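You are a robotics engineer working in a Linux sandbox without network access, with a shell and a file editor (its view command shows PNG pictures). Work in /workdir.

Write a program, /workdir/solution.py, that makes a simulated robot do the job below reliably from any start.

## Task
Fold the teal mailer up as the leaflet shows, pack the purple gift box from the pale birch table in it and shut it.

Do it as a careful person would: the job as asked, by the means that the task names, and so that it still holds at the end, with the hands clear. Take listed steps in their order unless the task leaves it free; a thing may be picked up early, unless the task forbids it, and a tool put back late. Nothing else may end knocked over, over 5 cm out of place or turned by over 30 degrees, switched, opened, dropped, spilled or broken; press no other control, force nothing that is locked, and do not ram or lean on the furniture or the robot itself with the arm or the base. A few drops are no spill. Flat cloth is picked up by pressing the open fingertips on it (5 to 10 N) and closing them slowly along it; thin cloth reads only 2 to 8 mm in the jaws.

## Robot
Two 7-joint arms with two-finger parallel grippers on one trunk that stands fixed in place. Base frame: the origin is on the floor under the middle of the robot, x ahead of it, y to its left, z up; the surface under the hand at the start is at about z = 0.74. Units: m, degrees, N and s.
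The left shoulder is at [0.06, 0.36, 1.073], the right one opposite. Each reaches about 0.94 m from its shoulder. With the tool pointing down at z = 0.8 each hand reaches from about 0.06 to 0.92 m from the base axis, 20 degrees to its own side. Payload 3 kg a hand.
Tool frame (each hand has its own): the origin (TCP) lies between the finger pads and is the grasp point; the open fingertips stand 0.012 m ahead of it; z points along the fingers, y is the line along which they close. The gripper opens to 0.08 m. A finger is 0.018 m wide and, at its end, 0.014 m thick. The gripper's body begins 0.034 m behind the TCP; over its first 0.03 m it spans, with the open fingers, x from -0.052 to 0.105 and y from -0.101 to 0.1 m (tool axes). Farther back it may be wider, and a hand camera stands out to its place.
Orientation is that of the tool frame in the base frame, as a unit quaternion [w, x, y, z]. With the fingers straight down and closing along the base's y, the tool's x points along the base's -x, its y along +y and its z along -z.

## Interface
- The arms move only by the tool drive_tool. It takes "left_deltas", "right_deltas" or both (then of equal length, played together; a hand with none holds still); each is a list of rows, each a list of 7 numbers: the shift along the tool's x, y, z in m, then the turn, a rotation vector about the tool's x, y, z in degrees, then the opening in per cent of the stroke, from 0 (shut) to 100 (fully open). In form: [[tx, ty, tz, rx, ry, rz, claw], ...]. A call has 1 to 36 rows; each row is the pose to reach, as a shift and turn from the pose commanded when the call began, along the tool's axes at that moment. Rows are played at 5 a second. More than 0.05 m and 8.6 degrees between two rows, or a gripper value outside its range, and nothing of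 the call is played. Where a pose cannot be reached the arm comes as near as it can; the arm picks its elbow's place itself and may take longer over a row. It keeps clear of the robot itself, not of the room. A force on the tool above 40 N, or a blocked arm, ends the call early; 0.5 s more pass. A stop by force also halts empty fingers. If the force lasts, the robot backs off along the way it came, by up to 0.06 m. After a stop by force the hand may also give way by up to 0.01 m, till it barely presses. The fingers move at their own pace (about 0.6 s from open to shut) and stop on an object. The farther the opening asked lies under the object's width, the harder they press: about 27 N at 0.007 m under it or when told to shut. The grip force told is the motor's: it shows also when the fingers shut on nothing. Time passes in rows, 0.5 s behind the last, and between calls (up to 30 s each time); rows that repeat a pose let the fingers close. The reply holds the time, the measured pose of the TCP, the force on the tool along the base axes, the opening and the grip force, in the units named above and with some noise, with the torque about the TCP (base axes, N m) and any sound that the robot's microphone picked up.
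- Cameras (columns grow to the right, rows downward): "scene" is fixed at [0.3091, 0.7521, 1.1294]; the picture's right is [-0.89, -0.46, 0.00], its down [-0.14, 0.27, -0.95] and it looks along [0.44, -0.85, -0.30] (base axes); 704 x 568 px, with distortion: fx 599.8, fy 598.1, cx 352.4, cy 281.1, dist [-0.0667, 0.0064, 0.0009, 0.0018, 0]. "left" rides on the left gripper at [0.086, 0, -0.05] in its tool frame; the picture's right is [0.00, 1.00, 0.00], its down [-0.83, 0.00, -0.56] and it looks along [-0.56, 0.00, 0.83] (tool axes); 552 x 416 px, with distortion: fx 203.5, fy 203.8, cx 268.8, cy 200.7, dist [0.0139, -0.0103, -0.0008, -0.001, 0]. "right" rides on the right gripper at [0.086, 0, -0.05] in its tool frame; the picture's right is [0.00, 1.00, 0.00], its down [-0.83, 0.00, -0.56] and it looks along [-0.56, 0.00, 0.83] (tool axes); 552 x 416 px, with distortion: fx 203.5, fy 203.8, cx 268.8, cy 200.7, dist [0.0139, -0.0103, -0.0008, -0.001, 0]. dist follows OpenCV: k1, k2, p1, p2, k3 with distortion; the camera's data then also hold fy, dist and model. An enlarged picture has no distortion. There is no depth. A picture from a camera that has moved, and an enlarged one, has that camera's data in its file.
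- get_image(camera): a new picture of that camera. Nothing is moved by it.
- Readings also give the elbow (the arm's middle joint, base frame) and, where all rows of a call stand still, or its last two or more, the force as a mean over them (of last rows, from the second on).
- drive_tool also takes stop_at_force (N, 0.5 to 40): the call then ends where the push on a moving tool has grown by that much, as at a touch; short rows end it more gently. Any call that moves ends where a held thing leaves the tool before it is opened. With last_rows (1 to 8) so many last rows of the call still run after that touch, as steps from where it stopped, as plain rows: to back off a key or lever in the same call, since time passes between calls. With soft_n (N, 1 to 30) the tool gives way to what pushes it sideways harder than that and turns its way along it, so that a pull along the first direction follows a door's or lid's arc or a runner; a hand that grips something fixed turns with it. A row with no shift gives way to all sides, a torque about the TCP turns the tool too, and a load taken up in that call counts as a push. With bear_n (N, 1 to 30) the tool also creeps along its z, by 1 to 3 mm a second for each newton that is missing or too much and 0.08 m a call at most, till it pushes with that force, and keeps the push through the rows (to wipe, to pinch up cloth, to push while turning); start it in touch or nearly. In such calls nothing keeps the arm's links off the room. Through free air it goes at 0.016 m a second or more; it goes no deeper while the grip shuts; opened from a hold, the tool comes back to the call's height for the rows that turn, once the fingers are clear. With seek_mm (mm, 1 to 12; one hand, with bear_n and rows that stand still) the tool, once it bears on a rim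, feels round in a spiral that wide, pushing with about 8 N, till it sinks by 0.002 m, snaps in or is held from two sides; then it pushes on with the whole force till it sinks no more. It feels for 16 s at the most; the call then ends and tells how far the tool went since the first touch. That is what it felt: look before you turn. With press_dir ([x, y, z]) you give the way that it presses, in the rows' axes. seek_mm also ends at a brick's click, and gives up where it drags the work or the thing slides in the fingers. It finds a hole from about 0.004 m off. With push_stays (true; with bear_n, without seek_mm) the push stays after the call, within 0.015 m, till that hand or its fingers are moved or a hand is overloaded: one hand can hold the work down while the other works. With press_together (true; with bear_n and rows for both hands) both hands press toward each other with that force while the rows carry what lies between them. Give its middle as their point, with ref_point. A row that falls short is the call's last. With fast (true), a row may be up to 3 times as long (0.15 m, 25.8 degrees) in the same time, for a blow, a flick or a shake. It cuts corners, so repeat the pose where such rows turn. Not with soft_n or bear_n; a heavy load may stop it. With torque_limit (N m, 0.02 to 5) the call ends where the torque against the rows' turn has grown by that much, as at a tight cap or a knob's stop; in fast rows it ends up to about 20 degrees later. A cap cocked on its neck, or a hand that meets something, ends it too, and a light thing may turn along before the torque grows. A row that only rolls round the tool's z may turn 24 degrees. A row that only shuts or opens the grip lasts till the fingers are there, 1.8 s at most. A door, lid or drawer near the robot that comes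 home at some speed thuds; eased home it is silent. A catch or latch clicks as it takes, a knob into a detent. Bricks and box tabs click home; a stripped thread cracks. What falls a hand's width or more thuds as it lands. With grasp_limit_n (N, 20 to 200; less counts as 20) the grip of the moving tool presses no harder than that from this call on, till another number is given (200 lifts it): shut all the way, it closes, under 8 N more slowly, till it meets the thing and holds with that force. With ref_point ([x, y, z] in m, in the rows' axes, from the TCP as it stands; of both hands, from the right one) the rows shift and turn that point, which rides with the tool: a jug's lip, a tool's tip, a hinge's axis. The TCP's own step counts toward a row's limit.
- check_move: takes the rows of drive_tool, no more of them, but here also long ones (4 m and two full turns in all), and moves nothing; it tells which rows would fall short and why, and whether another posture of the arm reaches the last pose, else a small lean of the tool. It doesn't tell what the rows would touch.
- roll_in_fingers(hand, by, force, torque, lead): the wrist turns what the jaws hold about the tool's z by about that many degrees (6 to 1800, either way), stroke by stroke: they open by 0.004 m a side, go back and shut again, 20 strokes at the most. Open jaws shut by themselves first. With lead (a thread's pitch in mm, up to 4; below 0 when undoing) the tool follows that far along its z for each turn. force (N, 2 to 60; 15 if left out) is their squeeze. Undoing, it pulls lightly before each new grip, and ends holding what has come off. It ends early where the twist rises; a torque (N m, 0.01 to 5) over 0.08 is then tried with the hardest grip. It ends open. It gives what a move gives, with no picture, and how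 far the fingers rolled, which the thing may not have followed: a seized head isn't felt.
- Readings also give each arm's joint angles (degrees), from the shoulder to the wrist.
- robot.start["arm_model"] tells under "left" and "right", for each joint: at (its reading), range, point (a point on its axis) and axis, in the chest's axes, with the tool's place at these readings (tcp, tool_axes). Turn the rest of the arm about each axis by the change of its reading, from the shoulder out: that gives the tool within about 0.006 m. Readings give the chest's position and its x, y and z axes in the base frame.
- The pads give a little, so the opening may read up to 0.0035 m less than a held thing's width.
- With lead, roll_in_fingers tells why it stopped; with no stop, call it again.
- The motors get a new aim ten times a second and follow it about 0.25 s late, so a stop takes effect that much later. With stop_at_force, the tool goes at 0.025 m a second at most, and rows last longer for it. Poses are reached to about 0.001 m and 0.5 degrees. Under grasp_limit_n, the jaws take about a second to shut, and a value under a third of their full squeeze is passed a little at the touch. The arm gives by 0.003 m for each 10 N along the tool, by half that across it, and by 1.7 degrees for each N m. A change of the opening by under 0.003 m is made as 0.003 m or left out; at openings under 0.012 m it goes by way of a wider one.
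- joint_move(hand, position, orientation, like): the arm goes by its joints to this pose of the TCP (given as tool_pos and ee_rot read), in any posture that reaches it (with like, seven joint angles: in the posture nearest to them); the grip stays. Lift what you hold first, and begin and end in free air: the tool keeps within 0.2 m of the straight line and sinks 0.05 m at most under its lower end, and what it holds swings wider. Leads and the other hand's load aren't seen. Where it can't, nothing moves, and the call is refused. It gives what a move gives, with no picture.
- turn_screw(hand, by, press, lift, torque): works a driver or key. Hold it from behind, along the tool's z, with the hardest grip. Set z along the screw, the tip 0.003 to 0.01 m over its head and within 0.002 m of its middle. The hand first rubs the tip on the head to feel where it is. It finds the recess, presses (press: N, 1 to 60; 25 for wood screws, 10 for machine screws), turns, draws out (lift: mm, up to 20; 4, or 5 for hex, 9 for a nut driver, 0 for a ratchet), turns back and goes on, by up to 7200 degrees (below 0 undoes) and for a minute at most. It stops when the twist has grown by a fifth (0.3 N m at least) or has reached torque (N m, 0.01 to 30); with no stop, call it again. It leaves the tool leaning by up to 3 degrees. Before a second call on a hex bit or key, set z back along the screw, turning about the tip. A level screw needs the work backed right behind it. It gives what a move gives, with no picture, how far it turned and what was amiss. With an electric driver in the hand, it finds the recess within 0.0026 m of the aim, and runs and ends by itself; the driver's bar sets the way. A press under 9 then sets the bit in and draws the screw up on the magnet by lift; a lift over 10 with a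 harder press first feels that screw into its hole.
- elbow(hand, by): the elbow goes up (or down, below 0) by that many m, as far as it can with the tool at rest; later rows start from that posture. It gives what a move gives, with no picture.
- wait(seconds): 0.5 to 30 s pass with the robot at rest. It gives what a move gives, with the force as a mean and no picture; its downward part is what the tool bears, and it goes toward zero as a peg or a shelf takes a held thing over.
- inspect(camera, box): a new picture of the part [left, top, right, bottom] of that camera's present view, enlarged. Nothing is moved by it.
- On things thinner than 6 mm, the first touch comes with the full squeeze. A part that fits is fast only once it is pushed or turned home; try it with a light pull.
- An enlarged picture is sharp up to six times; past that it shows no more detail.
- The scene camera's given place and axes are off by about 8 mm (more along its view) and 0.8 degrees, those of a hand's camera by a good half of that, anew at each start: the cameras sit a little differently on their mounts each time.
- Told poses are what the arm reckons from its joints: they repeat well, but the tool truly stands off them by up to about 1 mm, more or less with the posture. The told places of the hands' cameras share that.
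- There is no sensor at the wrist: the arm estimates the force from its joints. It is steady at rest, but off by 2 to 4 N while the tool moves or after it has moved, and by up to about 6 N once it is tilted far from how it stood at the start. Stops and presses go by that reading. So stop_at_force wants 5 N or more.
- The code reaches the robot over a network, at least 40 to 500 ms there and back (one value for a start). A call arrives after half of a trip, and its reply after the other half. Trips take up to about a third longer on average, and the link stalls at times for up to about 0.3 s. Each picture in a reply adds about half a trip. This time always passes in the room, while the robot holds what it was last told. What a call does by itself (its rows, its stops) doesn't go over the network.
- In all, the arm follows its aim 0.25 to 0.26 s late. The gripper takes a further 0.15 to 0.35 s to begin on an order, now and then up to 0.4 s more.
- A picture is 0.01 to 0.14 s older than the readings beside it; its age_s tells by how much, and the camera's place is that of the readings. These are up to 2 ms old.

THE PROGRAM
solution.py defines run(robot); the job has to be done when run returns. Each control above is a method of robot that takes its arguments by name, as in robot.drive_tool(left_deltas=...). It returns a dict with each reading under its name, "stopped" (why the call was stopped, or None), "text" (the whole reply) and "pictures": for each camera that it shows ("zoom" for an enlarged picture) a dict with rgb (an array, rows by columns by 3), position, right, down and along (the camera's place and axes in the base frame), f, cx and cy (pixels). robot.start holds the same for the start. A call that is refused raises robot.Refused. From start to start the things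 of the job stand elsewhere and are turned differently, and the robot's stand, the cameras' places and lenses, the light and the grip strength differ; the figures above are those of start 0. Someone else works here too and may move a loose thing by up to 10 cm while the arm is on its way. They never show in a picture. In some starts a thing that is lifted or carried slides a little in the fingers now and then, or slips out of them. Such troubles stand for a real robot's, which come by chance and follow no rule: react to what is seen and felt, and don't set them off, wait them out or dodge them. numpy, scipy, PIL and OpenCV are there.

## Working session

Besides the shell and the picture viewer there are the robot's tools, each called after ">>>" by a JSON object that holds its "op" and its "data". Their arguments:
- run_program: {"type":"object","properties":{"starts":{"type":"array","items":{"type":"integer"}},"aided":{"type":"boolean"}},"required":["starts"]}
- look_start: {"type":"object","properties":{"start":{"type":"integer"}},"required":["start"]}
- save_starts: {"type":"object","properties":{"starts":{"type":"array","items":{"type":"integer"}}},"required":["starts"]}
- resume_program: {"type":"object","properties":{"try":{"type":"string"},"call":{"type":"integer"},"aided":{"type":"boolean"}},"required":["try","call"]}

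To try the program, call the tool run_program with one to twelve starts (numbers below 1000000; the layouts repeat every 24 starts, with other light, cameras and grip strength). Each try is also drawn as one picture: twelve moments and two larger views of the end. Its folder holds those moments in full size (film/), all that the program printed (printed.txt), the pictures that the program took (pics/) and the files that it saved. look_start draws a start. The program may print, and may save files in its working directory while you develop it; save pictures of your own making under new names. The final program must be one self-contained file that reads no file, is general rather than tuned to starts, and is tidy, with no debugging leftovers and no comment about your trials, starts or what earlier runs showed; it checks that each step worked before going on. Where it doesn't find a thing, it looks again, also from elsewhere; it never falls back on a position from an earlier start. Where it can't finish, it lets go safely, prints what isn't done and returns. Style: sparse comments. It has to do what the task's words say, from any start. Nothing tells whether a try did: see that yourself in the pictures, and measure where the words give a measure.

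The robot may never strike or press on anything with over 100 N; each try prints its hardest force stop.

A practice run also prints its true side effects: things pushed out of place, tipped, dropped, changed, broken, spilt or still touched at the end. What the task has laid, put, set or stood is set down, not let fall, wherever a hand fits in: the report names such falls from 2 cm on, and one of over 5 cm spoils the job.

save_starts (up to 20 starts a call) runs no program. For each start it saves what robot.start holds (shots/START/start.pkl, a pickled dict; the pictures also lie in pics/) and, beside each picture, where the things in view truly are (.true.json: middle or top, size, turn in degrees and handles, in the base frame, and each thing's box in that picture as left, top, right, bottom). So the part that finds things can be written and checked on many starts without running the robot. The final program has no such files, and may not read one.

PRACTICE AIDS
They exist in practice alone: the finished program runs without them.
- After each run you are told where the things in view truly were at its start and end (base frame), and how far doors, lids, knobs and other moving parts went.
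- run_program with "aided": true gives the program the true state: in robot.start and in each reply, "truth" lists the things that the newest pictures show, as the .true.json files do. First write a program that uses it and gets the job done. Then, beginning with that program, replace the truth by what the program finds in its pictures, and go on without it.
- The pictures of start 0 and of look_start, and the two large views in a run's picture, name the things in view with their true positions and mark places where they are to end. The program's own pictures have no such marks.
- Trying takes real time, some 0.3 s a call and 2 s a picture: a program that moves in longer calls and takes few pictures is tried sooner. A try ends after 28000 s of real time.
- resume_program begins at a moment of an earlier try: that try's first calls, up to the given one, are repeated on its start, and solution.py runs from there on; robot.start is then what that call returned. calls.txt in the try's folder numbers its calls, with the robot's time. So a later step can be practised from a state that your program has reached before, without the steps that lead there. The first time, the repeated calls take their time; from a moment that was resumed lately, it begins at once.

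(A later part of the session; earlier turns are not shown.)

```bash
cd /workdir && wc -l src/*.py && cat build.sh && cat src/c_job.py
```

```text
  206 src/a_motion.py
  350 src/b_vision.py
  676 src/c_job.py
 1232 total
#!/bin/sh
# build.sh [extra dev files]: without arguments the final program
cd /workdir; { cat src/a_motion.py; printf '\n\n'; cat src/b_vision.py; printf '\n\n'; cat src/c_job.py; for f in "$@"; do cat dev/$f.py; done; } > solution.py; python3 -c "compile(open('solution.py').read(),'s','exec')"
# Hand poses, in the mailer's frame.
def on_card(x, y, tool, opening=0.0):
    return touching(vec(x, y, CARD), tool, OUTER_TIP, opening)


def on_side_wall(side, x, y, z, tool, opening=0.0):
    return touching(vec(side * x, y, z), tool, Z * TIP, opening)


def behind(hinge, out, angle, radius, tool, part=INNER_TIP):
    """A part of the hand against the underside of a flap that is raised by an angle."""
    return touching(hinge + swing(out, Z, angle) * radius + swing(out, Z, angle - 90) * CARD / 2, tool, part)


def lifting(hinge, out, angle, length, lean):
    """The finger's flank lifts a flap by its edge, until the fingertip can take over."""
    tool = leaning(out, lean)
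    if angle + lean > 90:
        return behind(hinge, out, angle, length - 0.008, tool)
    return touching(hinge + swing(out, Z, angle) * length + tool[:, 2] * 0.008, tool, INNER_TIP)


def behind_ear(side, end, wall, angle, height, gap=0.0):
    out, back = X * side, Y * end
    inward = swing(back, Z, wall + 90)
    point = (out * 0.0835 + back * BASE_Y + Z * CARD / 2 + swing(back, Z, wall) * height
             + swing(out, inward, angle) * 0.036 + swing(out, inward, angle - 90) * (CARD / 2 + gap))
    heading = np.clip(angle - 25, -10, 85 if end > 0 else 65)
    tool = leaning(swing(out, -back, heading), 22)
    return touching(point, tool, INNER_TIP + Y * FINGER * np.sign(tool[:, 1] @ swing(out, -back, heading + 90)))


def astride(side, x, z, lean, opening):
    return vec(side * x, -0.005, z), axes(swing(X * side, Z, 270 - lean), -Y), opening


def rolling(side, wall, roll, lean, radius=0.036, opening=0.03):
    """The inner finger of an open hand on the side flap, whose end is rolled over the outer wall."""
    flap = wall + roll
    steps = ((wall, WALL), (wall + roll / 2, 0.0047), (flap, radius), (flap - 90, CARD / 2), (270 - lean, -TIP),
             (-lean, opening / 2 + (FINGER if flap + lean <= 180 else 0)))
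    x, _, z = vec(BASE_X, 0, CARD / 2) + sum(swing(X, Z, angle) * length for angle, length in steps)
    return astride(side, x, z, lean, opening)


def rolling_up(side, wall):
    """From a flap that is raised but still straight to an upright wall with its end rolled over."""
    return ([rolling(side, angle, 0, 30) for angle in np.linspace(wall, 90, 12)]
            + [rolling(side, 90, roll, np.interp(roll, [0, 70], [30, 15])) for roll in np.linspace(0, 74, 11)]
            + [rolling(side, 90, roll, np.interp(roll, [76, 130], [15, 0]), np.interp(roll, [76, 115], [0.0225, 0.026]))
               for roll in np.linspace(76, 116, 8)])


def righting(side):
    """The same for a flap that has sprung back half rolled: the outer finger pushes its corner."""
    def at(wall, lean, opening):
        x, _, z = X * (BASE_X + CARD / 2) + swing(X, Z, wall) * WALL - swing(X, Z, -lean) * opening / 2
        return astride(side, x, z + 0.003, lean, opening)

    return ([at(wall, 28, 0.08) for wall in np.linspace(35, 90, 10)] + [at(90, 28, opening) for opening in np.linspace(0.08, 0.031, 9)]
            + [at(90, lean, 0.031) for lean in np.linspace(28, 4, 7)])


def closing_wall(side):
    """The jaws close on the double wall while the inner finger slides down it."""
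    poses = []
    for t in np.linspace(0, 1, 14):
        roll, lean, radius = 122 + 52 * t, 2 - 12 * t, 0.028 + 0.008 * t
        poses.append(rolling(side, 90, roll, lean, radius, min(0.03, 0.0065 + radius * sin(roll) - 0.018 * sin(lean))))
    return poses


def bearing(side, z, opening, tilt=0):
    """Astride the double wall and tipped, so that the palm meets its top before the fingers meet the base."""
    return vec(side * 0.0833, 0, z), turn(-Y * side * tilt) @ turn(X * 22) @ axes(-Z, -Y), opening


def over_base(x, y, z, opening=0.0):
    return vec(x, y, z), axes(-Z, X), opening


def lid_way(angle):
    """The direction of a lid that is tipped from upright towards the front."""
    return swing(Z, -Y, angle)


def behind_lid(point, lean, opening):
    """The tip of the rear finger's pad at a point."""
    return touching(point + lid_way(lean + 90) * opening / 2, axes(-lid_way(lean), X), Z * TIP, opening)


class LidFlap:
    """A wing or the tuck flap, folded between the jaws: the rear finger pushes it over onto the lid."""

    def __init__(self, hand, hinge, out, inward, length, tool):
        self.hand, self.hinge, self.out, self.inward, self.length, self.tool = hand, hinge, out, inward, length, tool

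    def jaws(self, along, pad, opening=0.034):
        return touching(self.hinge + self.out * along + self.inward * (pad - opening / 2), self.tool, OUTER_TIP, opening)

    def bending(self, most):
        poses = []
        for angle in np.linspace(95, most, 10):
            radius = self.length - np.interp(angle, [90, 150], [0.011, 0.008])
            pad = radius * sin(angle) + CARD / 2
            poses.append(self.jaws(radius * cos(angle), pad, pad + np.interp(angle, [100, 140], [0.0095, 0.002])))
        return poses

    def flattened(self):
        return self.jaws(0.006 - self.length, CARD, 0)

    def leaving(self, along):
        return [self.jaws(along, 0.037, 0.04), self.jaws(along + 0.02, 0.046, 0.048), self.jaws(0.035, 0.046, 0.048)]


def wing_flap(side, lid):
    out, up = X * side, lid_way(lid)
    return LidFlap(HANDS[side], LID_HINGE + out * LID_X + up * 0.047, out, lid_way(lid + 90), WING, axes(-swing(up, out, 66), -out))


def tuck_flap():
    return LidFlap("right", LID_HINGE + Z * LID_LENGTH - X * 0.015, Z, -Y, TUCK, axes(-swing(Z, X, 15), X))


OVERVIEWS = [(0.52, 0.26), (0.6, 0.34), (0.44, 0.2)]
FROM_FRONT = vec(-0.02, 0.02, 0.28), leaning(-X, 20), 0.08
FROM_SIDE = vec(0.04, 0.16, 0.135), leaning(Y, 25), 0.08
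RESTING = {"front": 84, "back": 77}
BLANK_MIDDLE = vec(0, 0.05, 0)
DRAG_SPOTS = [vec(side * x, y, CARD) for side in HANDS for x, y in (
    (0.155, 0), (0.11, 0), (0.105, 0.072), (0.105, -0.072), (0.045, -0.07), (0.08, 0.155), (0.035, 0.205), (0.04, 0.1), (0.02, 0.03))]
DRAG_TOOLS = {hand: [turn(-Y * lean) @ leaning(-Y * side, 8.5) for lean in (0, 15)] for side, hand in HANDS.items()}


class Job:
    def __init__(self, robot):
        self.robot, self.arms = robot, Arms(robot)
        self.start_views = {hand: View(robot.start["pictures"][hand], hand, self.arms.aim[hand]) for hand in HANDS.values()}
        self.state = dict.fromkeys(CREASES, 0.0)
        self.gift = self.room = self.station = self.parking = None

    @property
    def box(self):
        return frame_of(self.state)

    @property
    def lid(self):
        return self.state["back"] + self.state["lid"] - 90

    @property
    def viewpoints(self):
        return {hand: self.station.pose((vec(0.04, -side * 0.25, 0.3), leaning(swing(-X, -Y * side, 60), 20), 0.08))
                for side, hand in HANDS.items()}

    # Looking

    def view(self, hand, points=None):
        """A picture from a hand's camera, enlarged on some points if there are any."""
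        pose, start = self.arms.measured(hand), self.start_views[hand]
        if points is None:
            return View(self.robot.get_image(camera=hand)["pictures"][hand], hand, pose)
        pixels = start.project(start.tcp + (points - pose[0]) @ pose[1] @ start.tool.T, self.state)
        size = start.size * min(1, ((np.ptp(pixels, axis=0) + 36) / start.size).max())
        corner = np.clip((pixels.min(0) + pixels.max(0) - size) / 2, 0, start.size - size)
        box = [int(value) for value in (*corner, *(corner + size))]
        return View(self.robot.inspect(camera=hand, box=box)["pictures"]["zoom"], hand, pose)

    def views(self, points=None):
        return [self.view(hand, points) for hand in HANDS.values()]

    def overview(self, ahead, aside):
        """Pictures of the whole table, taken with the fingers straight down."""
        self.arms.retire({hand: (vec(ahead, 0.04 - side * aside, TABLE + 0.29), axes(-Z, -X), 0.0) for side, hand in HANDS.items()})
        return self.views()

    def find(self, views, faces, colour, area, state):
        """Search the table for a thing by its colour and outline; None if it is not there."""
        plan, tracker = Plan(views, state), Tracker(faces, colour, views)
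        middle = corners_of(faces({**state, "x": 0, "y": 0, "yaw": 0})).mean(0)
        guesses = [{**state, **dict(zip(PLACE, (*(patch.mean(0) - turn(Z * yaw) @ middle)[:2], yaw)))}
                   for patch in plan.patches(plan.share(lambda rgb: colour(rgb) > 0) > 0.4, area)[:2] for yaw in range(0, 360, 10)]
        if not guesses:
            return None
        found = [tracker.search(guess, {"x": 0.01, "y": 0.01, "yaw": 5}) for guess in sorted(guesses, key=tracker.overlap)[-3:]]
        return tracker.refine(max(found, key=tracker.overlap), {"x": 0.02, "y": 0.02, "yaw": 10})

    def survey(self):
        """Find the blank, the gift and the table's edge, and choose where to work."""
        views = []
        for place in OVERVIEWS:
            views += self.overview(*place)
            plan, blank = Plan(views, self.state), self.find(views, mailer_faces, tealness, 0.015, self.state)
            self.gift = self.find(views, gift_faces, purpleness, 0.0015, {})
            edge = blank and plan.near_edge(frame_of(blank).point(BLANK_MIDDLE)[0])
            if edge and self.gift:
                break
        else:
            raise Unfinished("the mailer, the gift box or the table's edge was not found")
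        self.state, self.room = blank, plan.room(edge)
        self.station = max((edge.child(0, y, 0) for y in np.arange(0, 0.17, 0.01)),
                           key=lambda frame: min(self.room(frame.point(vec(0.1, 0.05, 0))), 0.21))
        self.parking = max((self.station.child(0.075, y, -90) for y in np.arange(-0.38, -0.3, 0.01)),
                           key=lambda frame: min(self.room(frame.origin), 0.08))

    def calibrate(self):
        """Learn how the cameras sit on the hands from several views of the flat blank, then measure the edge again."""
        outline, views, wide = corners_of(mailer_faces(self.state)), [], []
        for side, hand in HANDS.items():
            for yaw in (115, 60, 0):
                towards = swing(-X, -Y * side, yaw)
                self.arms.go(hand, (self.box.point(BLANK_MIDDLE) + towards * 0.08 - Y * side * 0.08 + Z * 0.25, axes(-Z, towards), 0.08))
                views.append(self.view(hand, outline))
            wide.append(self.view(hand))
            self.arms.retire(self.viewpoints)
        mounts = {key: spread for keys in MOUNT.values() for key, spread in zip(keys, [0.005] * 3 + [0.7] * 3)}
        tracker = Tracker(mailer_faces, tealness, views + self.views(outline))
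        self.state = tracker.refine(self.state, {"x": 0.01, "y": 0.01, "yaw": 2, **mounts})
        edge = Plan(wide, self.state).near_edge(self.station.origin[0] + 0.03)
        if edge:
            self.station = edge.child(0, edge.local(self.station.origin)[1], 0)

    def look(self, expected, vantage):
        """Measure the mailer again after a step that should have changed it as expected, but may have done so only in part."""
        try:
            self.arms.retire(self.viewpoints)
        except Setback:
            self.back_off()
            self.arms.retire(self.viewpoints)
        guesses = [{**self.state, **{key: value + (self.state[key] - value) * t for key, value in expected.items()}} for t in (0, 0.45, 1)]
        for place in (None, *OVERVIEWS[:2]):
            if place:
                views = self.overview(*place)
                guesses = [self.find(views, mailer_faces, tealness, 0.008, guess) or guess for guess in guesses]
                self.arms.retire(self.viewpoints)
            outline = corners_of([face for guess in guesses for face in mailer_faces(guess)])
            views = self.views(outline)
            if vantage:
                self.arms.go("left", self.station.pose(vantage))
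                views.append(self.view("left", outline))
                self.arms.retire(self.viewpoints)
            state, cover = fit_mailer(views, guesses, expected)
            if cover > 0.85:
                self.state = state
                return
        raise Unfinished("the mailer was lost from sight")

    def look_for_gift(self, views):
        self.gift = self.find(views, gift_faces, purpleness, 0.0015, {**self.state, "lift": 0.0})

    # Common moves

    def play(self, hand, poses, **options):
        self.arms.go(hand, *map(self.box.pose, poses), **options)

    def reach(self, hand, pose):
        self.arms.go(hand, *self.arms.over_to(hand, self.box.pose(pose)))

    def hold(self, hand, pose, depth):
        self.reach(hand, shifted(pose, Z * 0.005))
        self.play(hand, [shifted(pose, -Z * depth)], step=0.002)
        if self.arms.force(hand)[2] < 3:
            raise Setback("the holding hand met nothing")

    def hold_wall(self, side, depth=0.007):
        self.hold(HANDS[side], on_side_wall(side, 0.088, -0.015, 0.0462, leaning(vec(side, -0.3, 0), 38)), depth)

    def draw_back(self, hand):
        pose = self.arms.aim[hand]
        self.arms.go(hand, shifted(pose, pose[1][:, 2] * -0.05), step=0.01)

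    def holds_gift(self):
        return self.arms.gripping("right") and abs(self.arms.opening("right") - GIFT[1]) < 0.006

    def back_off(self):
        """Put down what is held, let go and draw both hands back along their fingers."""
        if self.holds_gift():
            with suppress(Setback):
                self.arms.go("right", shifted(self.arms.aim["right"], Z * (TABLE + 0.017 - self.arms.aim["right"][0][2])),
                             step=0.005, stop_at_force=10)
        for hand in reversed(HANDS.values()):
            with suppress(Setback):
                if self.arms.aim[hand][0][2] < TRAVEL_Z - 0.02:
                    if self.arms.opening(hand) > 0.001:
                        self.arms.grip(hand, min(0.08, self.arms.opening(hand) + 0.012), grasp_limit_n=200)
                    self.draw_back(hand)

    def achieve(self, what, step, expected, done, tries=3, vantage=None):
        """Repeat a step until the pictures show that it worked."""
        for attempt in range(tries):
            try:
                foreseen = step(attempt)
            except Setback as setback:
                print(f"Setback while trying to {what}: {setback}")
                self.back_off()
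                foreseen = None
            self.look(foreseen or expected, vantage)
            if done():
                return
        raise Unfinished(f"could not {what}")

    def fold(self, what, step, angles, vantage=None):
        """A folding step: each crease has its usual angle and, if it is to be checked, the least that will do."""
< truncated lines 311-438 >
...p=0.005, stop_at_force=12, carrying=True)
        except Setback:
            if self.arms.aim["right"][0][2] > pose[0][2] + 0.012:
                raise
        self.arms.grip("right", opening, grasp_limit_n=200)

    def park_gift(self, _):
        goal = self.gift_grasp(self.parking, 0.017, 0)
        goal = shifted(goal, goal[1][:, 0] * self.take_gift(0.017))
        self.arms.go("right", shifted(self.arms.aim["right"], Z * 0.03), shifted(goal, Z * 0.03), step=0.02, carrying=True)
        self.set_gift_down(goal, 0.07)
        self.arms.go("right", shifted(goal, Z * 0.05, 0.078))
        self.look_for_gift([self.view("right")])

    def gift_parked(self):
        return bool(self.gift) and norm(frame_of(self.gift).origin - self.parking.origin) < 0.03

    # Folding

    def fold_front(self, attempt):
        hinge = vec(-0.055, -BASE_Y, CARD / 2)
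        arc = [lifting(hinge, -Y, angle, WALL, np.interp(angle, [20, 60], [25, 10])) for angle in np.linspace(0, 143 + 6 * attempt, 25)]
        self.hold("left", on_card(0.03, 0.035, leaning(Y, 20), 0.05), 0.006)
        self.reach("right", shifted(arc[0], vec(0, -0.02, -0.004)))
        self.play("right", [shifted(arc[0], vec(0, -0.002, -0.004))], step=0.003)
        self.play("right", arc)
        self.arms.pause(SET_TIME)
        self.play("right", arc[:10:-2])

    def fold_back(self, attempt):
        """Lift the lid by its far edge, then push the back wall over with the heel of the hand and the fingertips."""
        hinge, tool = vec(-0.06, BASE_Y, CARD / 2), leaning(Y, 45)
        lift = [lifting(hinge + X * 0.01, Y, angle, 0.181, 25) for angle in (*np.linspace(0, 15, 6), *np.linspace(20, 95, 16), *np.linspace(88, 30, 7))]
        heel = [behind(hinge, Y, angle, 0.108, tool, HEEL) for angle in np.linspace(35, 80, 12)]
        tips = [behind(hinge, Y, angle, 0.038, tool) for angle in np.linspace(82, 144 + 6 * attempt, 17)]
        self.hold("right", on_card(0.03, -0.02, leaning(-Y, 20), 0.05), 0.006)
        self.reach("left", shifted(lift[0], vec(0, 0.02, -0.004)))
        self.play("left", [shifted(lift[0], vec(0, 0.002, -0.004))], step=0.003)
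        self.play("left", lift)
        self.play("left", [shifted(lift[-1], Y * 0.05), shifted(heel[0], Y * 0.09), shifted(heel[0], Y * 0.03)], step=0.02)
        self.play("left", heel + tips, step=0.012)
        self.arms.pause(SET_TIME)
        clear = behind(hinge, Y, 68, 0.038, tool)
        self.play("left", tips[::-2] + [clear, shifted(clear, vec(0, 0.08, 0.02)), shifted(clear, vec(0, 0.2, 0.12))])
        self.play("right", [shifted(on_card(0.03, -0.02, leaning(-Y, 20), 0.05), vec(0, y, z)) for y, z in ((0, 0.03), (-0.02, 0.08), (-0.1, 0.15))])

    def fold_ears(self, side, attempt):
        hand, out, most = HANDS[side], X * side, 143 + 6 * attempt
        self.hold(HANDS[-side], on_card(-side * 0.15, 0, leaning(-out, 10), 0.05), 0.004)
        for end, name in ((-1, "front"), (1, "back")):
            wall = (self.state[name] + RESTING[name]) / 2 + 1
            start = behind_ear(side, end, wall, -8, 0.021, 0.004)
            above = shifted(start, out * 0.04 + Z * 0.07)
            if end < 0:
                self.reach(hand, above)
            self.play(hand, [above, shifted(start, out * 0.015 + Z * 0.02), start])
            self.play(hand, [behind_ear(side, end, wall, angle, np.interp(angle, [95, 155], [0.021, 0.0105])) for angle in np.linspace(-8, most, 27)])
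            self.arms.pause(SET_TIME)
            back = [behind_ear(side, end, wall, angle, 0.013) for angle in np.linspace(most, 95, 6)]
            self.play(hand, back + [shifted(back[-1], out * 0.012 + Z * 0.035), shifted(back[-1], out * 0.04 + Z * 0.08)], step=0.02)

    def raise_side(self, side, _):
        hand, out, tool = HANDS[side], X * side, leaning(vec(side, -0.15, 0), 40)
        arc = [behind(vec(side * BASE_X, -0.043, CARD / 2), out, angle, np.interp(angle, [0, 90], [0.082, 0.087]), tool)
               for angle in (*np.linspace(-11, 96, 25), *np.linspace(90, 30, 9))]
        self.hold(HANDS[-side], (vec(-side * 0.04, -0.002, CARD + TIP), axes(-Z, -Y), 0.0176), 0.004)
        self.reach(hand, shifted(arc[0], out * 0.03))
        self.play(hand, arc + [shifted(arc[-1], out * 0.04)])

    def roll_side(self, side, _):
        """Roll the side flap over the ears and press its tab home."""
        hand, other = HANDS[side], HANDS[-side]
        if self.state[other + " outer"] > UPRIGHT:
            self.hold_wall(-side, 0.0045)
        else:
            # Dragging the other two ears together pulls the front and back walls upright.
            tool = leaning(-X * side, 35)
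            self.reach(other, on_side_wall(-side, 0.0865, 0, 0.056, tool, 0.08))
            self.play(other, [on_side_wall(-side, 0.0865, 0, 0.046, tool, 0.08)], step=0.002)
            self.play(other, [on_side_wall(-side, 0.0865, 0, 0.045 - 0.007 * t, tool, 0.077 - 0.023 * t) for t in np.linspace(0, 1, 8)])
        half_rolled = self.state[hand + " top"] + self.state[hand + " inner"] > 75
        way = righting(side) if half_rolled else rolling_up(side, min(33, self.state[hand + " outer"] - 10))
        self.reach(hand, shifted(way[0], X * side * 0.025))
        self.play(hand, way)
        self.press_tab(side)

    def press_tab(self, side):
        """Squeeze the double wall till its tab stands over the slot, and bear on its top till it clicks."""
        hand, clicks = HANDS[side], self.arms.clicks
        stages = [stage for low in (0.0145, 0.0115, 0.0095)
                  for stage in ((0.026, 0.0065), (low, 0.0065), (0.026, 0.013, 6), (low, 0.013, 6), (0.026, 0.013))]
        with suppress(Setback):
            self.play(hand, closing_wall(side) + [bearing(side, 0.026, 0.013)], twist=4)
        for stage in stages:
            if self.arms.clicks == clicks:
                with suppress(Setback):
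                    self.play(hand, [bearing(side, *stage)] * 4, step=0.0025)
        clear = bearing(side, 0.032, 0.03)
        self.play(hand, [clear] * 5)
        if self.arms.clicks == clicks:
            # A wall that is not fast falls open at a light pull, which the pictures will show.
            self.play(hand, [shifted(clear, X * side * 0.022), shifted(clear, vec(side * 0.03, 0, 0.03), 0.07)], step=0.004)

    def bend_wings(self, _):
        """Give both wings a first bend, so that they fold the right way when they are squeezed."""
        up, inward = lid_way(self.lid), lid_way(self.lid + 90)

        def pinch(side, angle, opening, radius=0.028):
            way = swing(X * side, inward, angle)
            return self.box.pose((LID_HINGE + X * side * LID_X + up * 0.062 + way * radius, axes(-swing(up, way, 75), -way), opening))

        def both(steps, **options):
            self.arms.move({hand: [pinch(side, *step) for step in steps] for side, hand in HANDS.items()}, **options)

        self.arms.move({hand: self.arms.over_to(hand, pinch(side, 0, 0.04, 0.07)) for side, hand in HANDS.items()})
        both([(0, 0.04)] * 2 + [(0, 0)] * 5, step=0.015)
        both([(angle, 0) for angle in (*np.linspace(0, 52, 10), *np.linspace(45, 25, 4))] + [(25, 0.02)] * 4 + [(25, 0.02, 0.07), (0, 0.04, 0.07)], step=0.015)

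    def squeeze_wing(self, side):
        flap = wing_flap(side, self.lid)
        self.hold_wall(-side)
        self.reach(flap.hand, flap.jaws(0.06, 0.003))
        self.play(flap.hand, [flap.jaws(0.04, 0.003)])
        self.play(flap.hand, [flap.jaws(*place) for place in ((0.029, 0.004), (0.021, 0.015), (0.012, 0.0215), (0.001, 0.0245))], step=0.0035)
        self.play(flap.hand, flap.bending(150) + [flap.flattened()] * 6)
        return flap

    def fold_right_wing(self, _):
        flap = self.squeeze_wing(1)
        self.play("right", flap.leaving(-0.029), step=0.005)

    def fold_left_wing_and_tuck(self, _):
        """The left hand keeps its wing squeezed onto the lid and so holds the lid upright for the tuck flap.

        That flap is left some spring, with which it will press on the front wall and keep the lid shut.
        """
        self.squeeze_wing(-1)
        self.arms.retire({"right": self.viewpoints["right"]})
        self.play("left", [wing_flap(-1, lid).flattened() for lid in np.linspace(self.lid, 0, 9)])
        tuck = tuck_flap()
        self.reach("right", tuck.jaws(0.058, -0.0245))
        self.play("right", [tuck.jaws(0.028, -0.0245)])
        self.play("right", [tuck.jaws(*place) for place in ((0.028, -0.0175), (0.028, 0.004), (0.0195, 0.02), (0.008, 0.0275), (0, 0.0265))], step=0.004)
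        self.play("right", tuck.bending(122))
        self.arms.pause(SET_TIME / 2)
        self.play("right", tuck.leaving(-0.016), step=0.005)
        self.play("left", wing_flap(-1, 0).leaving(-0.029), step=0.005)

    def open_lid(self, _):
        """The gripper's body comes in under the tuck flap and presses the lid far back, to clear the way for the gift."""
        self.hold_wall(-1)
        self.reach("right", over_base(0, -0.1, 0.078))
        self.play("right", [over_base(0, 0.015, 0.078), over_base(0, 0.015, 0.018)], step=0.008)
        self.arms.pause(SET_TIME)
        self.play("right", [over_base(0, 0, 0.065), over_base(0, -0.09, 0.088)], step=0.008)

    def bring_gift(self):
        """The gift comes in over the side wall, with the gripper's body passing in front of the wing."""
        ahead = min(0, (LID_HINGE + lid_way(self.lid) * 0.083 + lid_way(self.lid + 90) * WING)[1] - 0.106)
        middle = self.take_gift(0.019)
        way = [over_base(middle + x, y, z) for x, y, z in ((0.2, ahead, 0.05), (0.145, ahead, 0.085), (0.03, ahead, 0.085), (0, 0, 0.08), (0, 0, 0.05))]
        self.arms.go("right", shifted(self.arms.aim["right"], Z * 0.03), *map(self.box.pose, way), step=0.02, carrying=True)
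        self.set_gift_down(self.box.pose(over_base(middle, 0, 0.025)), 0.0545)

    def slide_gift(self, x, y):
        """Drag a gift that has slipped onto or into the mailer by its top: to the middle, or else clear of the wall."""
        start, end, foot = (np.clip(x, -0.04, 0.04), 0, CARD) if x < BASE_X else (0.125, 0.17, 0)
        top = foot + GIFT[2] + TIP - 0.002
        self.reach("right", over_base(start, y, 0.085))
        with suppress(Setback):
            self.play("right", [over_base(start, y, top)], step=0.005, stop_at_force=5)
        self.play("right", [over_base(end, 0, top)], step=0.004, stop_at_force=20)

    def pack(self, _):
        self.hold_wall(-1)
        place = self.box.local(frame_of(self.gift or self.state).origin)[:2]
        if self.gift and (np.abs(place) < (0.14, 0.05)).all():
            self.slide_gift(*place)
        else:
            self.bring_gift()
        x, opening = self.box.local(self.arms.aim["right"][0])[0], self.arms.aim["right"][2]
        self.play("right", [over_base(x, y, z, opening) for y, z in ((0, 0.068), (-0.04, 0.08), (-0.09, 0.088))], step=0.008)

    def gift_packed(self):
        """Whether the gift lies in the mailer and leaves room for the wings and the tuck flap."""
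        self.look_for_gift(self.views())
        return bool(self.gift) and (np.abs(self.box.local(corners_of(gift_faces(self.gift)))) < (0.072, 0.043, 1)).all()

    def close(self, _):
        """The rear finger swings the lid over while the front finger guides the tuck flap in behind the front wall."""
        hinge = LID_HINGE + X * 0.02

        def on_lid(angle, radius=0.07):
            overhang = (LID_LENGTH - radius) * np.tan(np.radians(max(-angle, 0)))
            return hinge + lid_way(angle) * radius + lid_way(angle - 90) * (CARD / 2 + overhang)

        def guiding(angle, tuck, radius):
            span = hinge + lid_way(angle) * LID_LENGTH + lid_way(angle + tuck) * radius + lid_way(angle + tuck - 90) * CARD / 2 - on_lid(angle)
            return behind_lid(on_lid(angle), np.degrees(np.arctan2(-span[2], -span[1])), norm(span))

        self.hold_wall(-1)
        swinging = [behind_lid(on_lid(angle, np.interp(angle, [10, 45], [0.088, 0.07])), np.interp(angle, [-45, -10, 30, 60], [15, 0, 0, -14]), 0.075)
                    for angle in np.linspace(self.lid, 60, 28)]
        self.reach("right", shifted(swinging[0], Y * 0.012))
        self.play("right", swinging)
        way = [guiding(60, 35, 0.026)] * 4 + [guiding(np.interp(tuck, [60, 110], [60, 62]), tuck, 0.026) for tuck in np.linspace(35, 110, 19)]
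        self.play("right", way + [guiding(62 + 11 * t, 108, 0.026 - 0.007 * t) for t in np.linspace(0, 1, 8)])
        self.play("right", [behind_lid(on_lid(73 + 7 * t), 22 - 22 * t, 0.03 + 0.03 * t) for t in np.linspace(0, 1, 8)])
        self.draw_back("left")
        self.play("right", [behind_lid(on_lid(angle), 0, 0.06) for angle in np.linspace(81, 94, 12)])
        self.arms.pause(SET_TIME)

    def run(self):
        self.survey()
        if not self.gift_parked():
            self.achieve("put the gift box aside", self.park_gift, {}, self.gift_parked, 4)
        self.place_blank(0.012)
        self.calibrate()
        self.place_blank(0.004)
        self.fold("raise the front wall", self.fold_front, {"front": (RESTING["front"], 70)})
        self.fold("raise the back wall", self.fold_back, {"back": (RESTING["back"], 66), "lid": (-23,)})
        self.carry(0.06, -90)
        for side, hand in HANDS.items():
            self.fold(f"fold the {hand} ears", partial(self.fold_ears, side), {f"{hand} front ear": (84, 62), f"{hand} back ear": (84, 62)})
        for side, hand in reversed(HANDS.items()):
            self.carry(0.03, -90 - 7 * side)
            self.fold(f"raise the {hand} side", partial(self.raise_side, side), {hand + " outer": (42, 28)})
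            locked = ["front", "back", *(f"{hand} {part}" for part in ("top", "inner", "front ear", "back ear"))]
            self.fold(f"lock the {hand} side", partial(self.roll_side, side), {hand + " outer": (89, UPRIGHT), **dict.fromkeys(locked, (89,))}, FROM_FRONT)
        self.carry(np.clip(0.66 - self.station.origin[0], 0.045, 0.1), -90)
        self.fold("bend the wings", self.bend_wings, {"left wing": (23, 10), "right wing": (23, 10)}, FROM_FRONT)
        self.fold("fold the right wing", self.fold_right_wing, {"right wing": (94, 78)}, FROM_FRONT)
        self.fold("fold the left wing and the tuck flap", self.fold_left_wing_and_tuck,
                  {"left wing": (103, 78), "tuck": (72, 48), "lid": (-7,)}, FROM_FRONT)
        self.achieve("open the lid wide", self.open_lid, {"lid": -45, "tuck": 57}, lambda: self.lid < -25)
        self.achieve("pack the gift box", self.pack, {"tuck": 57}, self.gift_packed, 5)
        self.fold("shut the lid", self.close, {"lid": (90, 86), "tuck": (90,)}, FROM_SIDE)


def run(robot):
    job = Job(robot)
    try:
        job.run()
        print("Done: the mailer is folded, packed and shut.")
    except (Unfinished, Setback, robot.Refused) as problem:
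        print(f"Not finished: {problem}.")
        job.back_off()
```

```bash
cd /workdir && cat src/a_motion.py && cat dev/x.py && cat dev/tail.py 2>/dev/null | head -120
```

```text
"""Fold the teal mailer, pack the purple gift box in it and shut the lid.

The mailer's frame has its origin under the middle of the base, y towards the lid and z up.
A pose is (TCP position, tool axes, opening). Lengths are in metres, angles in degrees.
"""
import re
from contextlib import suppress
from functools import partial

import cv2
import numpy as np
from scipy.spatial.transform import Rotation

TABLE = 0.74
X, Y, Z = np.eye(3)
HANDS = {-1: "left", 1: "right"}
TIP, HALF_FINGER, FINGER = 0.012, 0.009, 0.0135
INNER_TIP = np.array([-HALF_FINGER, 0, TIP])
OUTER_TIP = np.array([HALF_FINGER, 0, TIP])
HEEL = np.array([-0.052, 0, -0.046])
SHOULDERS = {"left": np.array([0.06, 0.36, 1.073]), "right": np.array([0.06, -0.36, 1.073])}
ELBOW_OUT = [-83, 51, 98, 137, -57, 68, 50]
TRAVEL_Z = TABLE + 0.24
SET_TIME = 7


class Setback(Exception):
    """A move did not go as planned; the step may be tried again."""


class Unfinished(Exception):
    """The job cannot be completed."""


def sin(angle):
    return np.sin(np.radians(angle))


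def cos(angle):
    return np.cos(np.radians(angle))


def wrap(angle, period=360):
    return (angle + period / 2) % period - period / 2


def norm(vector):
    return float(np.linalg.norm(vector))


def vec(*parts):
    return np.array(parts, float)


def turn(vector):
    return Rotation.from_rotvec(np.radians(vector)).as_matrix()


def swing(first, second, angle):
    return first * cos(angle) + second * sin(angle)


def axes(fingers, camera_side):
    z = fingers / norm(fingers)
    x = camera_side - z * (camera_side @ z)
    x = x / norm(x)
    return np.column_stack([x, np.cross(z, x), z])


def leaning(side, angle):
    """Fingers down, with the wrist and the camera tipped towards the given side."""
    side = side / norm(side)
    return axes(-swing(Z, side, angle), side)


def touching(point, tool, part, opening=0.0):
    """The pose that puts a part of the hand at a point."""
    return point - tool @ part, tool, opening


def standing(point, tool, opening=0.0):
    """The pose that puts the lowest edge of the fingertips at a point."""
    return touching(point, tool, Z * TIP - vec(HALF_FINGER, FINGER, 0) * np.sign(tool[2].round(2)), opening)


def shifted(pose, by, opening=None):
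    return pose[0] + by, pose[1], pose[2] if opening is None else opening


def stretch(hand, pose):
    """How far the wrist is from the shoulder in a pose."""
    fingers = pose[1][:, 2]
    wrist = pose[0] - fingers * 0.21 - SHOULDERS[hand]
    return np.hypot(wrist @ fingers, norm(np.cross(wrist, fingers)) - 0.088)


def within_reach(hand, pose):
    return stretch(hand, pose) < 0.7


class Frame:
    def __init__(self, x, y, yaw):
        self.origin, self.yaw, self.axes = vec(x, y, TABLE), yaw, turn(Z * yaw)

    def point(self, local):
        return self.origin + local @ self.axes.T

    def local(self, point):
        return (point - self.origin) @ self.axes

    def pose(self, local):
        return self.point(local[0]), self.axes @ local[1], local[2]

    def child(self, x, y, yaw):
        return Frame(*self.point(vec(x, y, 0))[:2], self.yaw + yaw)


class Arms:
    """Keeps each hand's aim apart from the pose that the robot has as commanded, which a stop resets."""

    def __init__(self, robot):
        self.robot, self.reply = robot, robot.start
        self.aim = {hand: self.measured(hand) for hand in HANDS.values()}
        self.commanded, self.posture, self.clicks = dict(self.aim), {}, 0

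    def measured(self, hand):
        w, x, y, z = self.reply[hand + "_ee_rot"]
        return vec(*self.reply[hand + "_tool_pos"]), Rotation.from_quat([x, y, z, w]).as_matrix(), self.opening(hand)

    def opening(self, hand):
        return self.reply[hand + "_width"]

    def gripping(self, hand):
        return self.reply[hand + "_finger_force"] > 8

    def force(self, hand):
        return vec(*self.reply[hand + "_wrist_force"])

    def _rows(self, hand, way, step, twist):
        rows, (start, tool, _) = [], self.commanded[hand]
        for end, end_tool, opening in way:
            spin = np.degrees(Rotation.from_matrix(tool.T @ end_tool).as_rotvec())
            count = max(1, int(np.ceil(max(norm(end - start) / step, norm(spin) / twist) - 1e-6)))
            rows += [(start + (end - start) * t, tool @ turn(spin * t), opening) for t in np.arange(1, count + 1) / count]
            start, tool = end, end_tool
        return rows

    def _deltas(self, hand, rows):
        start, tool, _ = self.commanded[hand]
        return [[*(tool.T @ (p - start)).tolist(), *np.degrees(Rotation.from_matrix(tool.T @ r).as_rotvec()).tolist(),
                 float(np.clip(opening / 0.0008, 0, 100))] for p, r, opening in rows]

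    def move(self, ways, step=0.04, twist=8.0, carrying=False, **options):
        """Take each hand through its poses."""
        restore = {hand: [pose] for hand, pose in self.aim.items() if pose is not self.commanded[hand]}
        rows = {hand: self._rows(hand, way, step, twist) for hand, way in {**restore, **ways}.items()}
        count = max(map(len, rows.values()))
        rows = {hand: r + r[-1:] * (count - len(r)) for hand, r in rows.items()}
        for first in range(0, count, 36):
            part = {hand: r[first:first + 36] for hand, r in rows.items()}
            self.reply = self.robot.drive_tool(**{hand + "_deltas": self._deltas(hand, r) for hand, r in part.items()}, **options)
            self.clicks += "click" in self.reply["text"]
            stopped = self.reply["stopped"] or ("out of reach" if "out of reach" in self.reply["text"] else None)
            if stopped:
                self.posture = {}
                self.commanded = {hand: shifted(self.measured(hand), 0, 0.0 if self.gripping(hand) else None) for hand in self.aim}
                self.aim.update({hand: self.commanded[hand] for hand in ways})
                slip = re.search(r"row (\d+).*left the tool", stopped)
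                if carrying or not slip:
                    raise Setback(stopped)
                played = min(first + int(slip[1]), count - 1)
                return self.move({hand: r[played:] for hand, r in rows.items()}, step, twist, **options)
            for hand, r in part.items():
                self.aim[hand] = self.commanded[hand] = r[-1]

    def go(self, hand, *way, **options):
        self.move({hand: way}, **options)

    def over_to(self, hand, pose):
        """The way to a pose by the travelling height, slowing down at its end."""
        here = self.aim[hand]
        above = [shifted(p, Z * max(0, TRAVEL_Z - p[0][2])) for p in (here, pose)]
        return [*above, above[1], shifted(pose, Z * 0.012), shifted(pose, Z * 0.003), pose]

    def grip(self, hand, opening, **options):
        self.go(hand, *[shifted(self.aim[hand], 0, opening)] * 6, **options)

    def pause(self, seconds):
        self.reply = self.robot.wait(seconds=seconds)

    def settle(self, hand, pose):
        """Reach a pose with the elbow out, so that the arms keep clear of each other."""
        x, y, z, w = Rotation.from_matrix(pose[1]).as_quat()
        self.reply = self.robot.joint_move(hand=hand, position=pose[0].tolist(), orientation=[w, x, y, z], like=ELBOW_OUT)
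        self.aim[hand] = self.commanded[hand] = pose[0], pose[1], self.aim[hand][2]
        self.posture[hand] = vec(*self.reply[hand + "_joint angles"])

    def retire(self, poses):
        try:
            self.move({hand: self.over_to(hand, pose)[:2] + [pose] for hand, pose in poses.items()})
        except Setback:
            if min(self.aim[hand][0][2] for hand in poses) < TRAVEL_Z - 0.02:
                raise
        for hand, pose in poses.items():
            if hand not in self.posture or np.abs(self.reply[hand + "_joint angles"] - self.posture[hand]).max() > 15:
                self.settle(hand, pose)
def main(job):
    restore(job); job.arms.retire(job.viewpoints)
    job.achieve("open the lid wide", job.open_lid, {"lid": -45, "tuck": 57}, lambda: job.lid < -25)
    for x in DROPS:
        def step(n):
            if n: return job.pack(n)
            job.hold_wall(-1); job.take_gift(0.019)
            job.arms.go("right", shifted(job.arms.aim["right"], Z * 0.03), *map(job.box.pose, [over_base(0.2, -0.02, 0.05), over_base(0.145, -0.02, 0.085), over_base(x, -0.02, 0.085)]), step=0.02, carrying=True)
            job.arms.grip("right", 0.056, grasp_limit_n=200); raise Setback("test drop")
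        job.achieve("pack the gift box", step, {"tuck": 57}, job.gift_packed, 3)
DROPS = [0.065]


# ---- development harness ----
import pickle as _pk, builtins as _bi, traceback as _tb
np.set_printoptions(precision=4, suppress=True, linewidth=220)
_log = open("log.txt", "w")
def log(*a): _bi.print(*a, file=_log, flush=True)
class Logged:
    def __init__(s, robot):
        s.r, s.start, s.Refused, s.n, s.truth, s.t = robot, robot.start, robot.Refused, 0, {}, 0
    def __getattr__(s, name):
        def call(**kw):
            r = getattr(s.r, name)(**kw); s.n += 1; s.t = r.get("time_s", s.t)
            for t in r.get("truth") or []:
                key = t["name"].replace("teal mailer ", "")
                if key == "gift box" and t["yaw"] in (3.0, 5.0): key = "other"
                if "pictures" in r and r["pictures"]: s.truth[key] = t
            if name in ("drive_tool", "joint_move", "wait"):
                hs = [h for h in HANDS.values() if name == "wait" or h + "_deltas" in kw or kw.get("hand") == h]
                extra = [l for l in r["text"].split("\n") if not l.startswith(("left_", "right_", "time_s", "chest", "left joints", "right joints", "stops so far"))]
                log(f"#{s.n} t={s.t} {name[:5]} n={len(kw.get(hs[0] + '_deltas', []))}", *[f"{h[0]} p={vec(*r[h + '_tool_pos'])} F={r[h + '_wrist_force']} w={r[h + '_width']} g={r[h + '_finger_force']} q={np.round(r[h + '_joint angles']).astype(int)}" for h in hs], " | ".join(extra)[:300])
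            return r
        return call
NAMES = {"front": "front wall", "back": "back wall", "lid": "lid", "tuck": "tuck flap"}
for _h in HANDS.values():
    NAMES.update({f"{_h} {a}": f"{_h} {b}" for a, b in (("front ear",) * 2, ("back ear",) * 2, ("wing", "lid wing"), ("outer", "outer wall"), ("top", "wall top"), ("inner", "inner wall"))})
def abbr(k): return "".join(w[0] for w in k.split()) if " " in k else k[:3]
class Dev(Job):
    count = 0
    def view(s, hand, points=None):
        v = Job.view(s, hand, points); s.__dict__.setdefault("seen", []).append(v); return v
    def true_state(s):
        T = s.robot.truth; d = {k: T[n]["now"] for k, n in NAMES.items() if n in T}
        if "teal mailer" in T: m = T["teal mailer"]; d.update(x=m["centre"][0], y=m["centre"][1], yaw=m["yaw"])
        return d
    def true_gift(s):
        g = s.robot.truth.get("gift box"); return g and dict(x=g["centre"][0], y=g["centre"][1], yaw=g["yaw"], lift=g["centre"][2] - 0.7505)
    def record(s, kind, prior, expected=None):
        s.count += 1
        views = [{**v.__dict__, "rgb": v.raw} for v in s.__dict__.pop("seen", [])]
        for v in views: v.pop("raw")
        if SAVE: _pk.dump(dict(kind=kind, step=s.__dict__.get("what"), prior=prior, expected=expected, got=dict(s.state), gift=s.gift, truth=s.true_state(), true_gift=s.true_gift(), views=views, station=s.station and (*s.station.origin[:2], s.station.yaw)), open(f"obs{s.count:02d}.pkl", "wb"))
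    def compare(s, tag):
        T = s.true_state()
        if "x" not in T: return log("  ", tag, "est", {abbr(k): round(float(v), 3) for k, v in s.state.items() if "camera" not in k and abs(v) > 1e-4})
        log(f"   {tag} obs{s.count:02d} {'/'.join('%.2f' % c for c in COVERS)} true=({T['x']},{T['y']},{T['yaw']}) err=({1000*(s.state['x']-T['x']):.1f},{1000*(s.state['y']-T['y']):.1f},{wrap(s.state['yaw']-T['yaw']):.1f})",
            *[f"{abbr(k)}={T[k]:.0f}/{s.state[k]:.0f}" for k in CREASES if k in T and max(abs(T[k]), abs(s.state[k])) > 2])
        if TRUTH:
            if abs(wrap(s.state["yaw"] - T["yaw"])) < 0.5: T.pop("yaw")
            s.state.update(T)
    def survey(s):
        s.robot.truth.clear(); Job.survey(s); s.record("survey", {}); s.compare("survey")
        o = s.robot.truth.get("other"); log("   station", s.station.origin, s.station.yaw, "true edge", o and o["centre"][0] - 0.21, "parking", s.parking.origin, "gift", s.gift, s.true_gift())
    def calibrate(s):
        p = dict(s.state); s.robot.truth.clear(); Job.calibrate(s); s.record("calibrate", p); s.compare("calibrate")
        log("   station", s.station.origin, s.station.yaw, "mount", vec(*[s.state[k] for h in MOUNT for k in MOUNT[h]]))
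    def look(s, expected, vantage):
        p = dict(s.state); s.robot.truth.clear(); COVERS.clear()
        try: Job.look(s, expected, vantage)
        except Unfinished: s.record("look", p, expected); s.compare("LOST"); raise
        if s.robot.truth and any(k in CREASES and k not in s.true_state() for k in [*expected, "lid"][:3]) and any(k in CREASES for k in expected):
            P = corners_of(mailer_faces(s.state))[22:40].mean(0); v = s.start_views["left"]; pose = s.arms.measured("left")
            u = np.clip(v.project(v.tcp + (P - pose[0]) @ pose[1] @ v.tool.T, {}), 30, 380)
            s.robot.inspect(camera="left", box=[int(u[0]) - 16, int(u[1]) - 12, int(u[0]) + 16, int(u[1]) + 12])
        if s.robot.truth and s.state["right outer"] > 70 and "back" not in s.true_state():
            v = s.start_views["left"]; pose = s.arms.measured("left")
            for P in (vec(0, 0.051, 0.025), vec(0, -0.051, 0.025)):
                u = np.clip(v.project(v.tcp + (s.box.point(P) - pose[0]) @ pose[1] @ v.tool.T, {}), 30, 380)
                s.robot.inspect(camera="left", box=[int(u[0]) - 12, int(u[1]) - 9, int(u[0]) + 12, int(u[1]) + 9])
        s.record("look", p, expected); s.compare("look")
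    def look_for_gift(s, views):
        Job.look_for_gift(s, views); s.record("gift", dict(s.state)); T = s.true_gift()
        log(f"   gift obs{s.count:02d}", s.gift and vec(*[s.gift[k] for k in PLACE]), "true", T)
        if TRUTH: s.gift = T
    def play(s, hand, poses, **o):
        c0 = s.arms.clicks; Job.play(s, hand, poses, **o); r = s.arms.clicks > c0
        if PROBE and s.what.startswith("lock") and hand in s.what and abs(poses[-1][1][1, 2]) > 0.3:
            s.robot.truth.clear(); s.robot.get_image(camera=hand); T = s.true_state()
            if hand + " inner" not in T or hand + " top" not in T: s.robot.get_image(camera="scene"); T = s.true_state()
            o, t, i = (T.get(f"{hand} {k}", np.nan) for k in ("outer", "top", "inner"))
            e = swing(X, Z, o) * 44.1 + swing(X, Z, o + t) * 4.7 + swing(X, Z, o + t + i) * 43.1 + Z
            log(f"   probe {hand[0]} z={poses[-1][0][2]} o={poses[-1][2]} {'CLICK' * r} F={s.arms.force(hand)} z={s.arms.measured(hand)[0][2]-TABLE:.4f} w={s.arms.opening(hand)} o/t/i={o}/{t}/{i} end=({e[0]:.1f},{e[2]:.1f}) fr={T.get('front')} ba={T.get('back')}")
    def achieve(s, what, *a, **k):
        s.what = what; log(f"== {what} (call {s.robot.n}, t={s.robot.t})", "STATE", {k: round(float(v), 5) for k, v in s.state.items() if abs(v) > 1e-6}, "STATION", [round(float(v), 5) for f in (s.station, s.parking) for v in (*f.origin[:2], f.yaw)])
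        Job.achieve(s, what, *a, **k)
_view_init = View.__init__
def _keep_raw(s, picture, hand, pose): _view_init(s, picture, hand, pose); s.raw = np.uint8(picture["rgb"]); s.opening = pose[2]
View.__init__ = _keep_raw
COVERS, _fit = [], fit_mailer
def fit_mailer(*a):
    r = _fit(*a); COVERS.append(r[1]); return r
def run(robot):
    if "left" not in robot.start.get("pictures", {}) or "right" not in robot.start["pictures"]:
        pics = {h: robot.get_image(camera=h)["pictures"][h] for h in HANDS.values()}
        robot.start.update(robot.wait(seconds=0.5)); robot.start["pictures"] = pics
    job = Dev(Logged(robot))
    try:
        main(job); print("Done", job.robot.n, job.robot.t)
    except (Unfinished, Setback, robot.Refused) as problem:
        print(f"Not finished: {problem}.", job.robot.n); job.back_off()
    except Exception:
        print(_tb.format_exc()[-900:])
def main(job): job.run()
TRUTH, SAVE, PROBE = False, True, False
```

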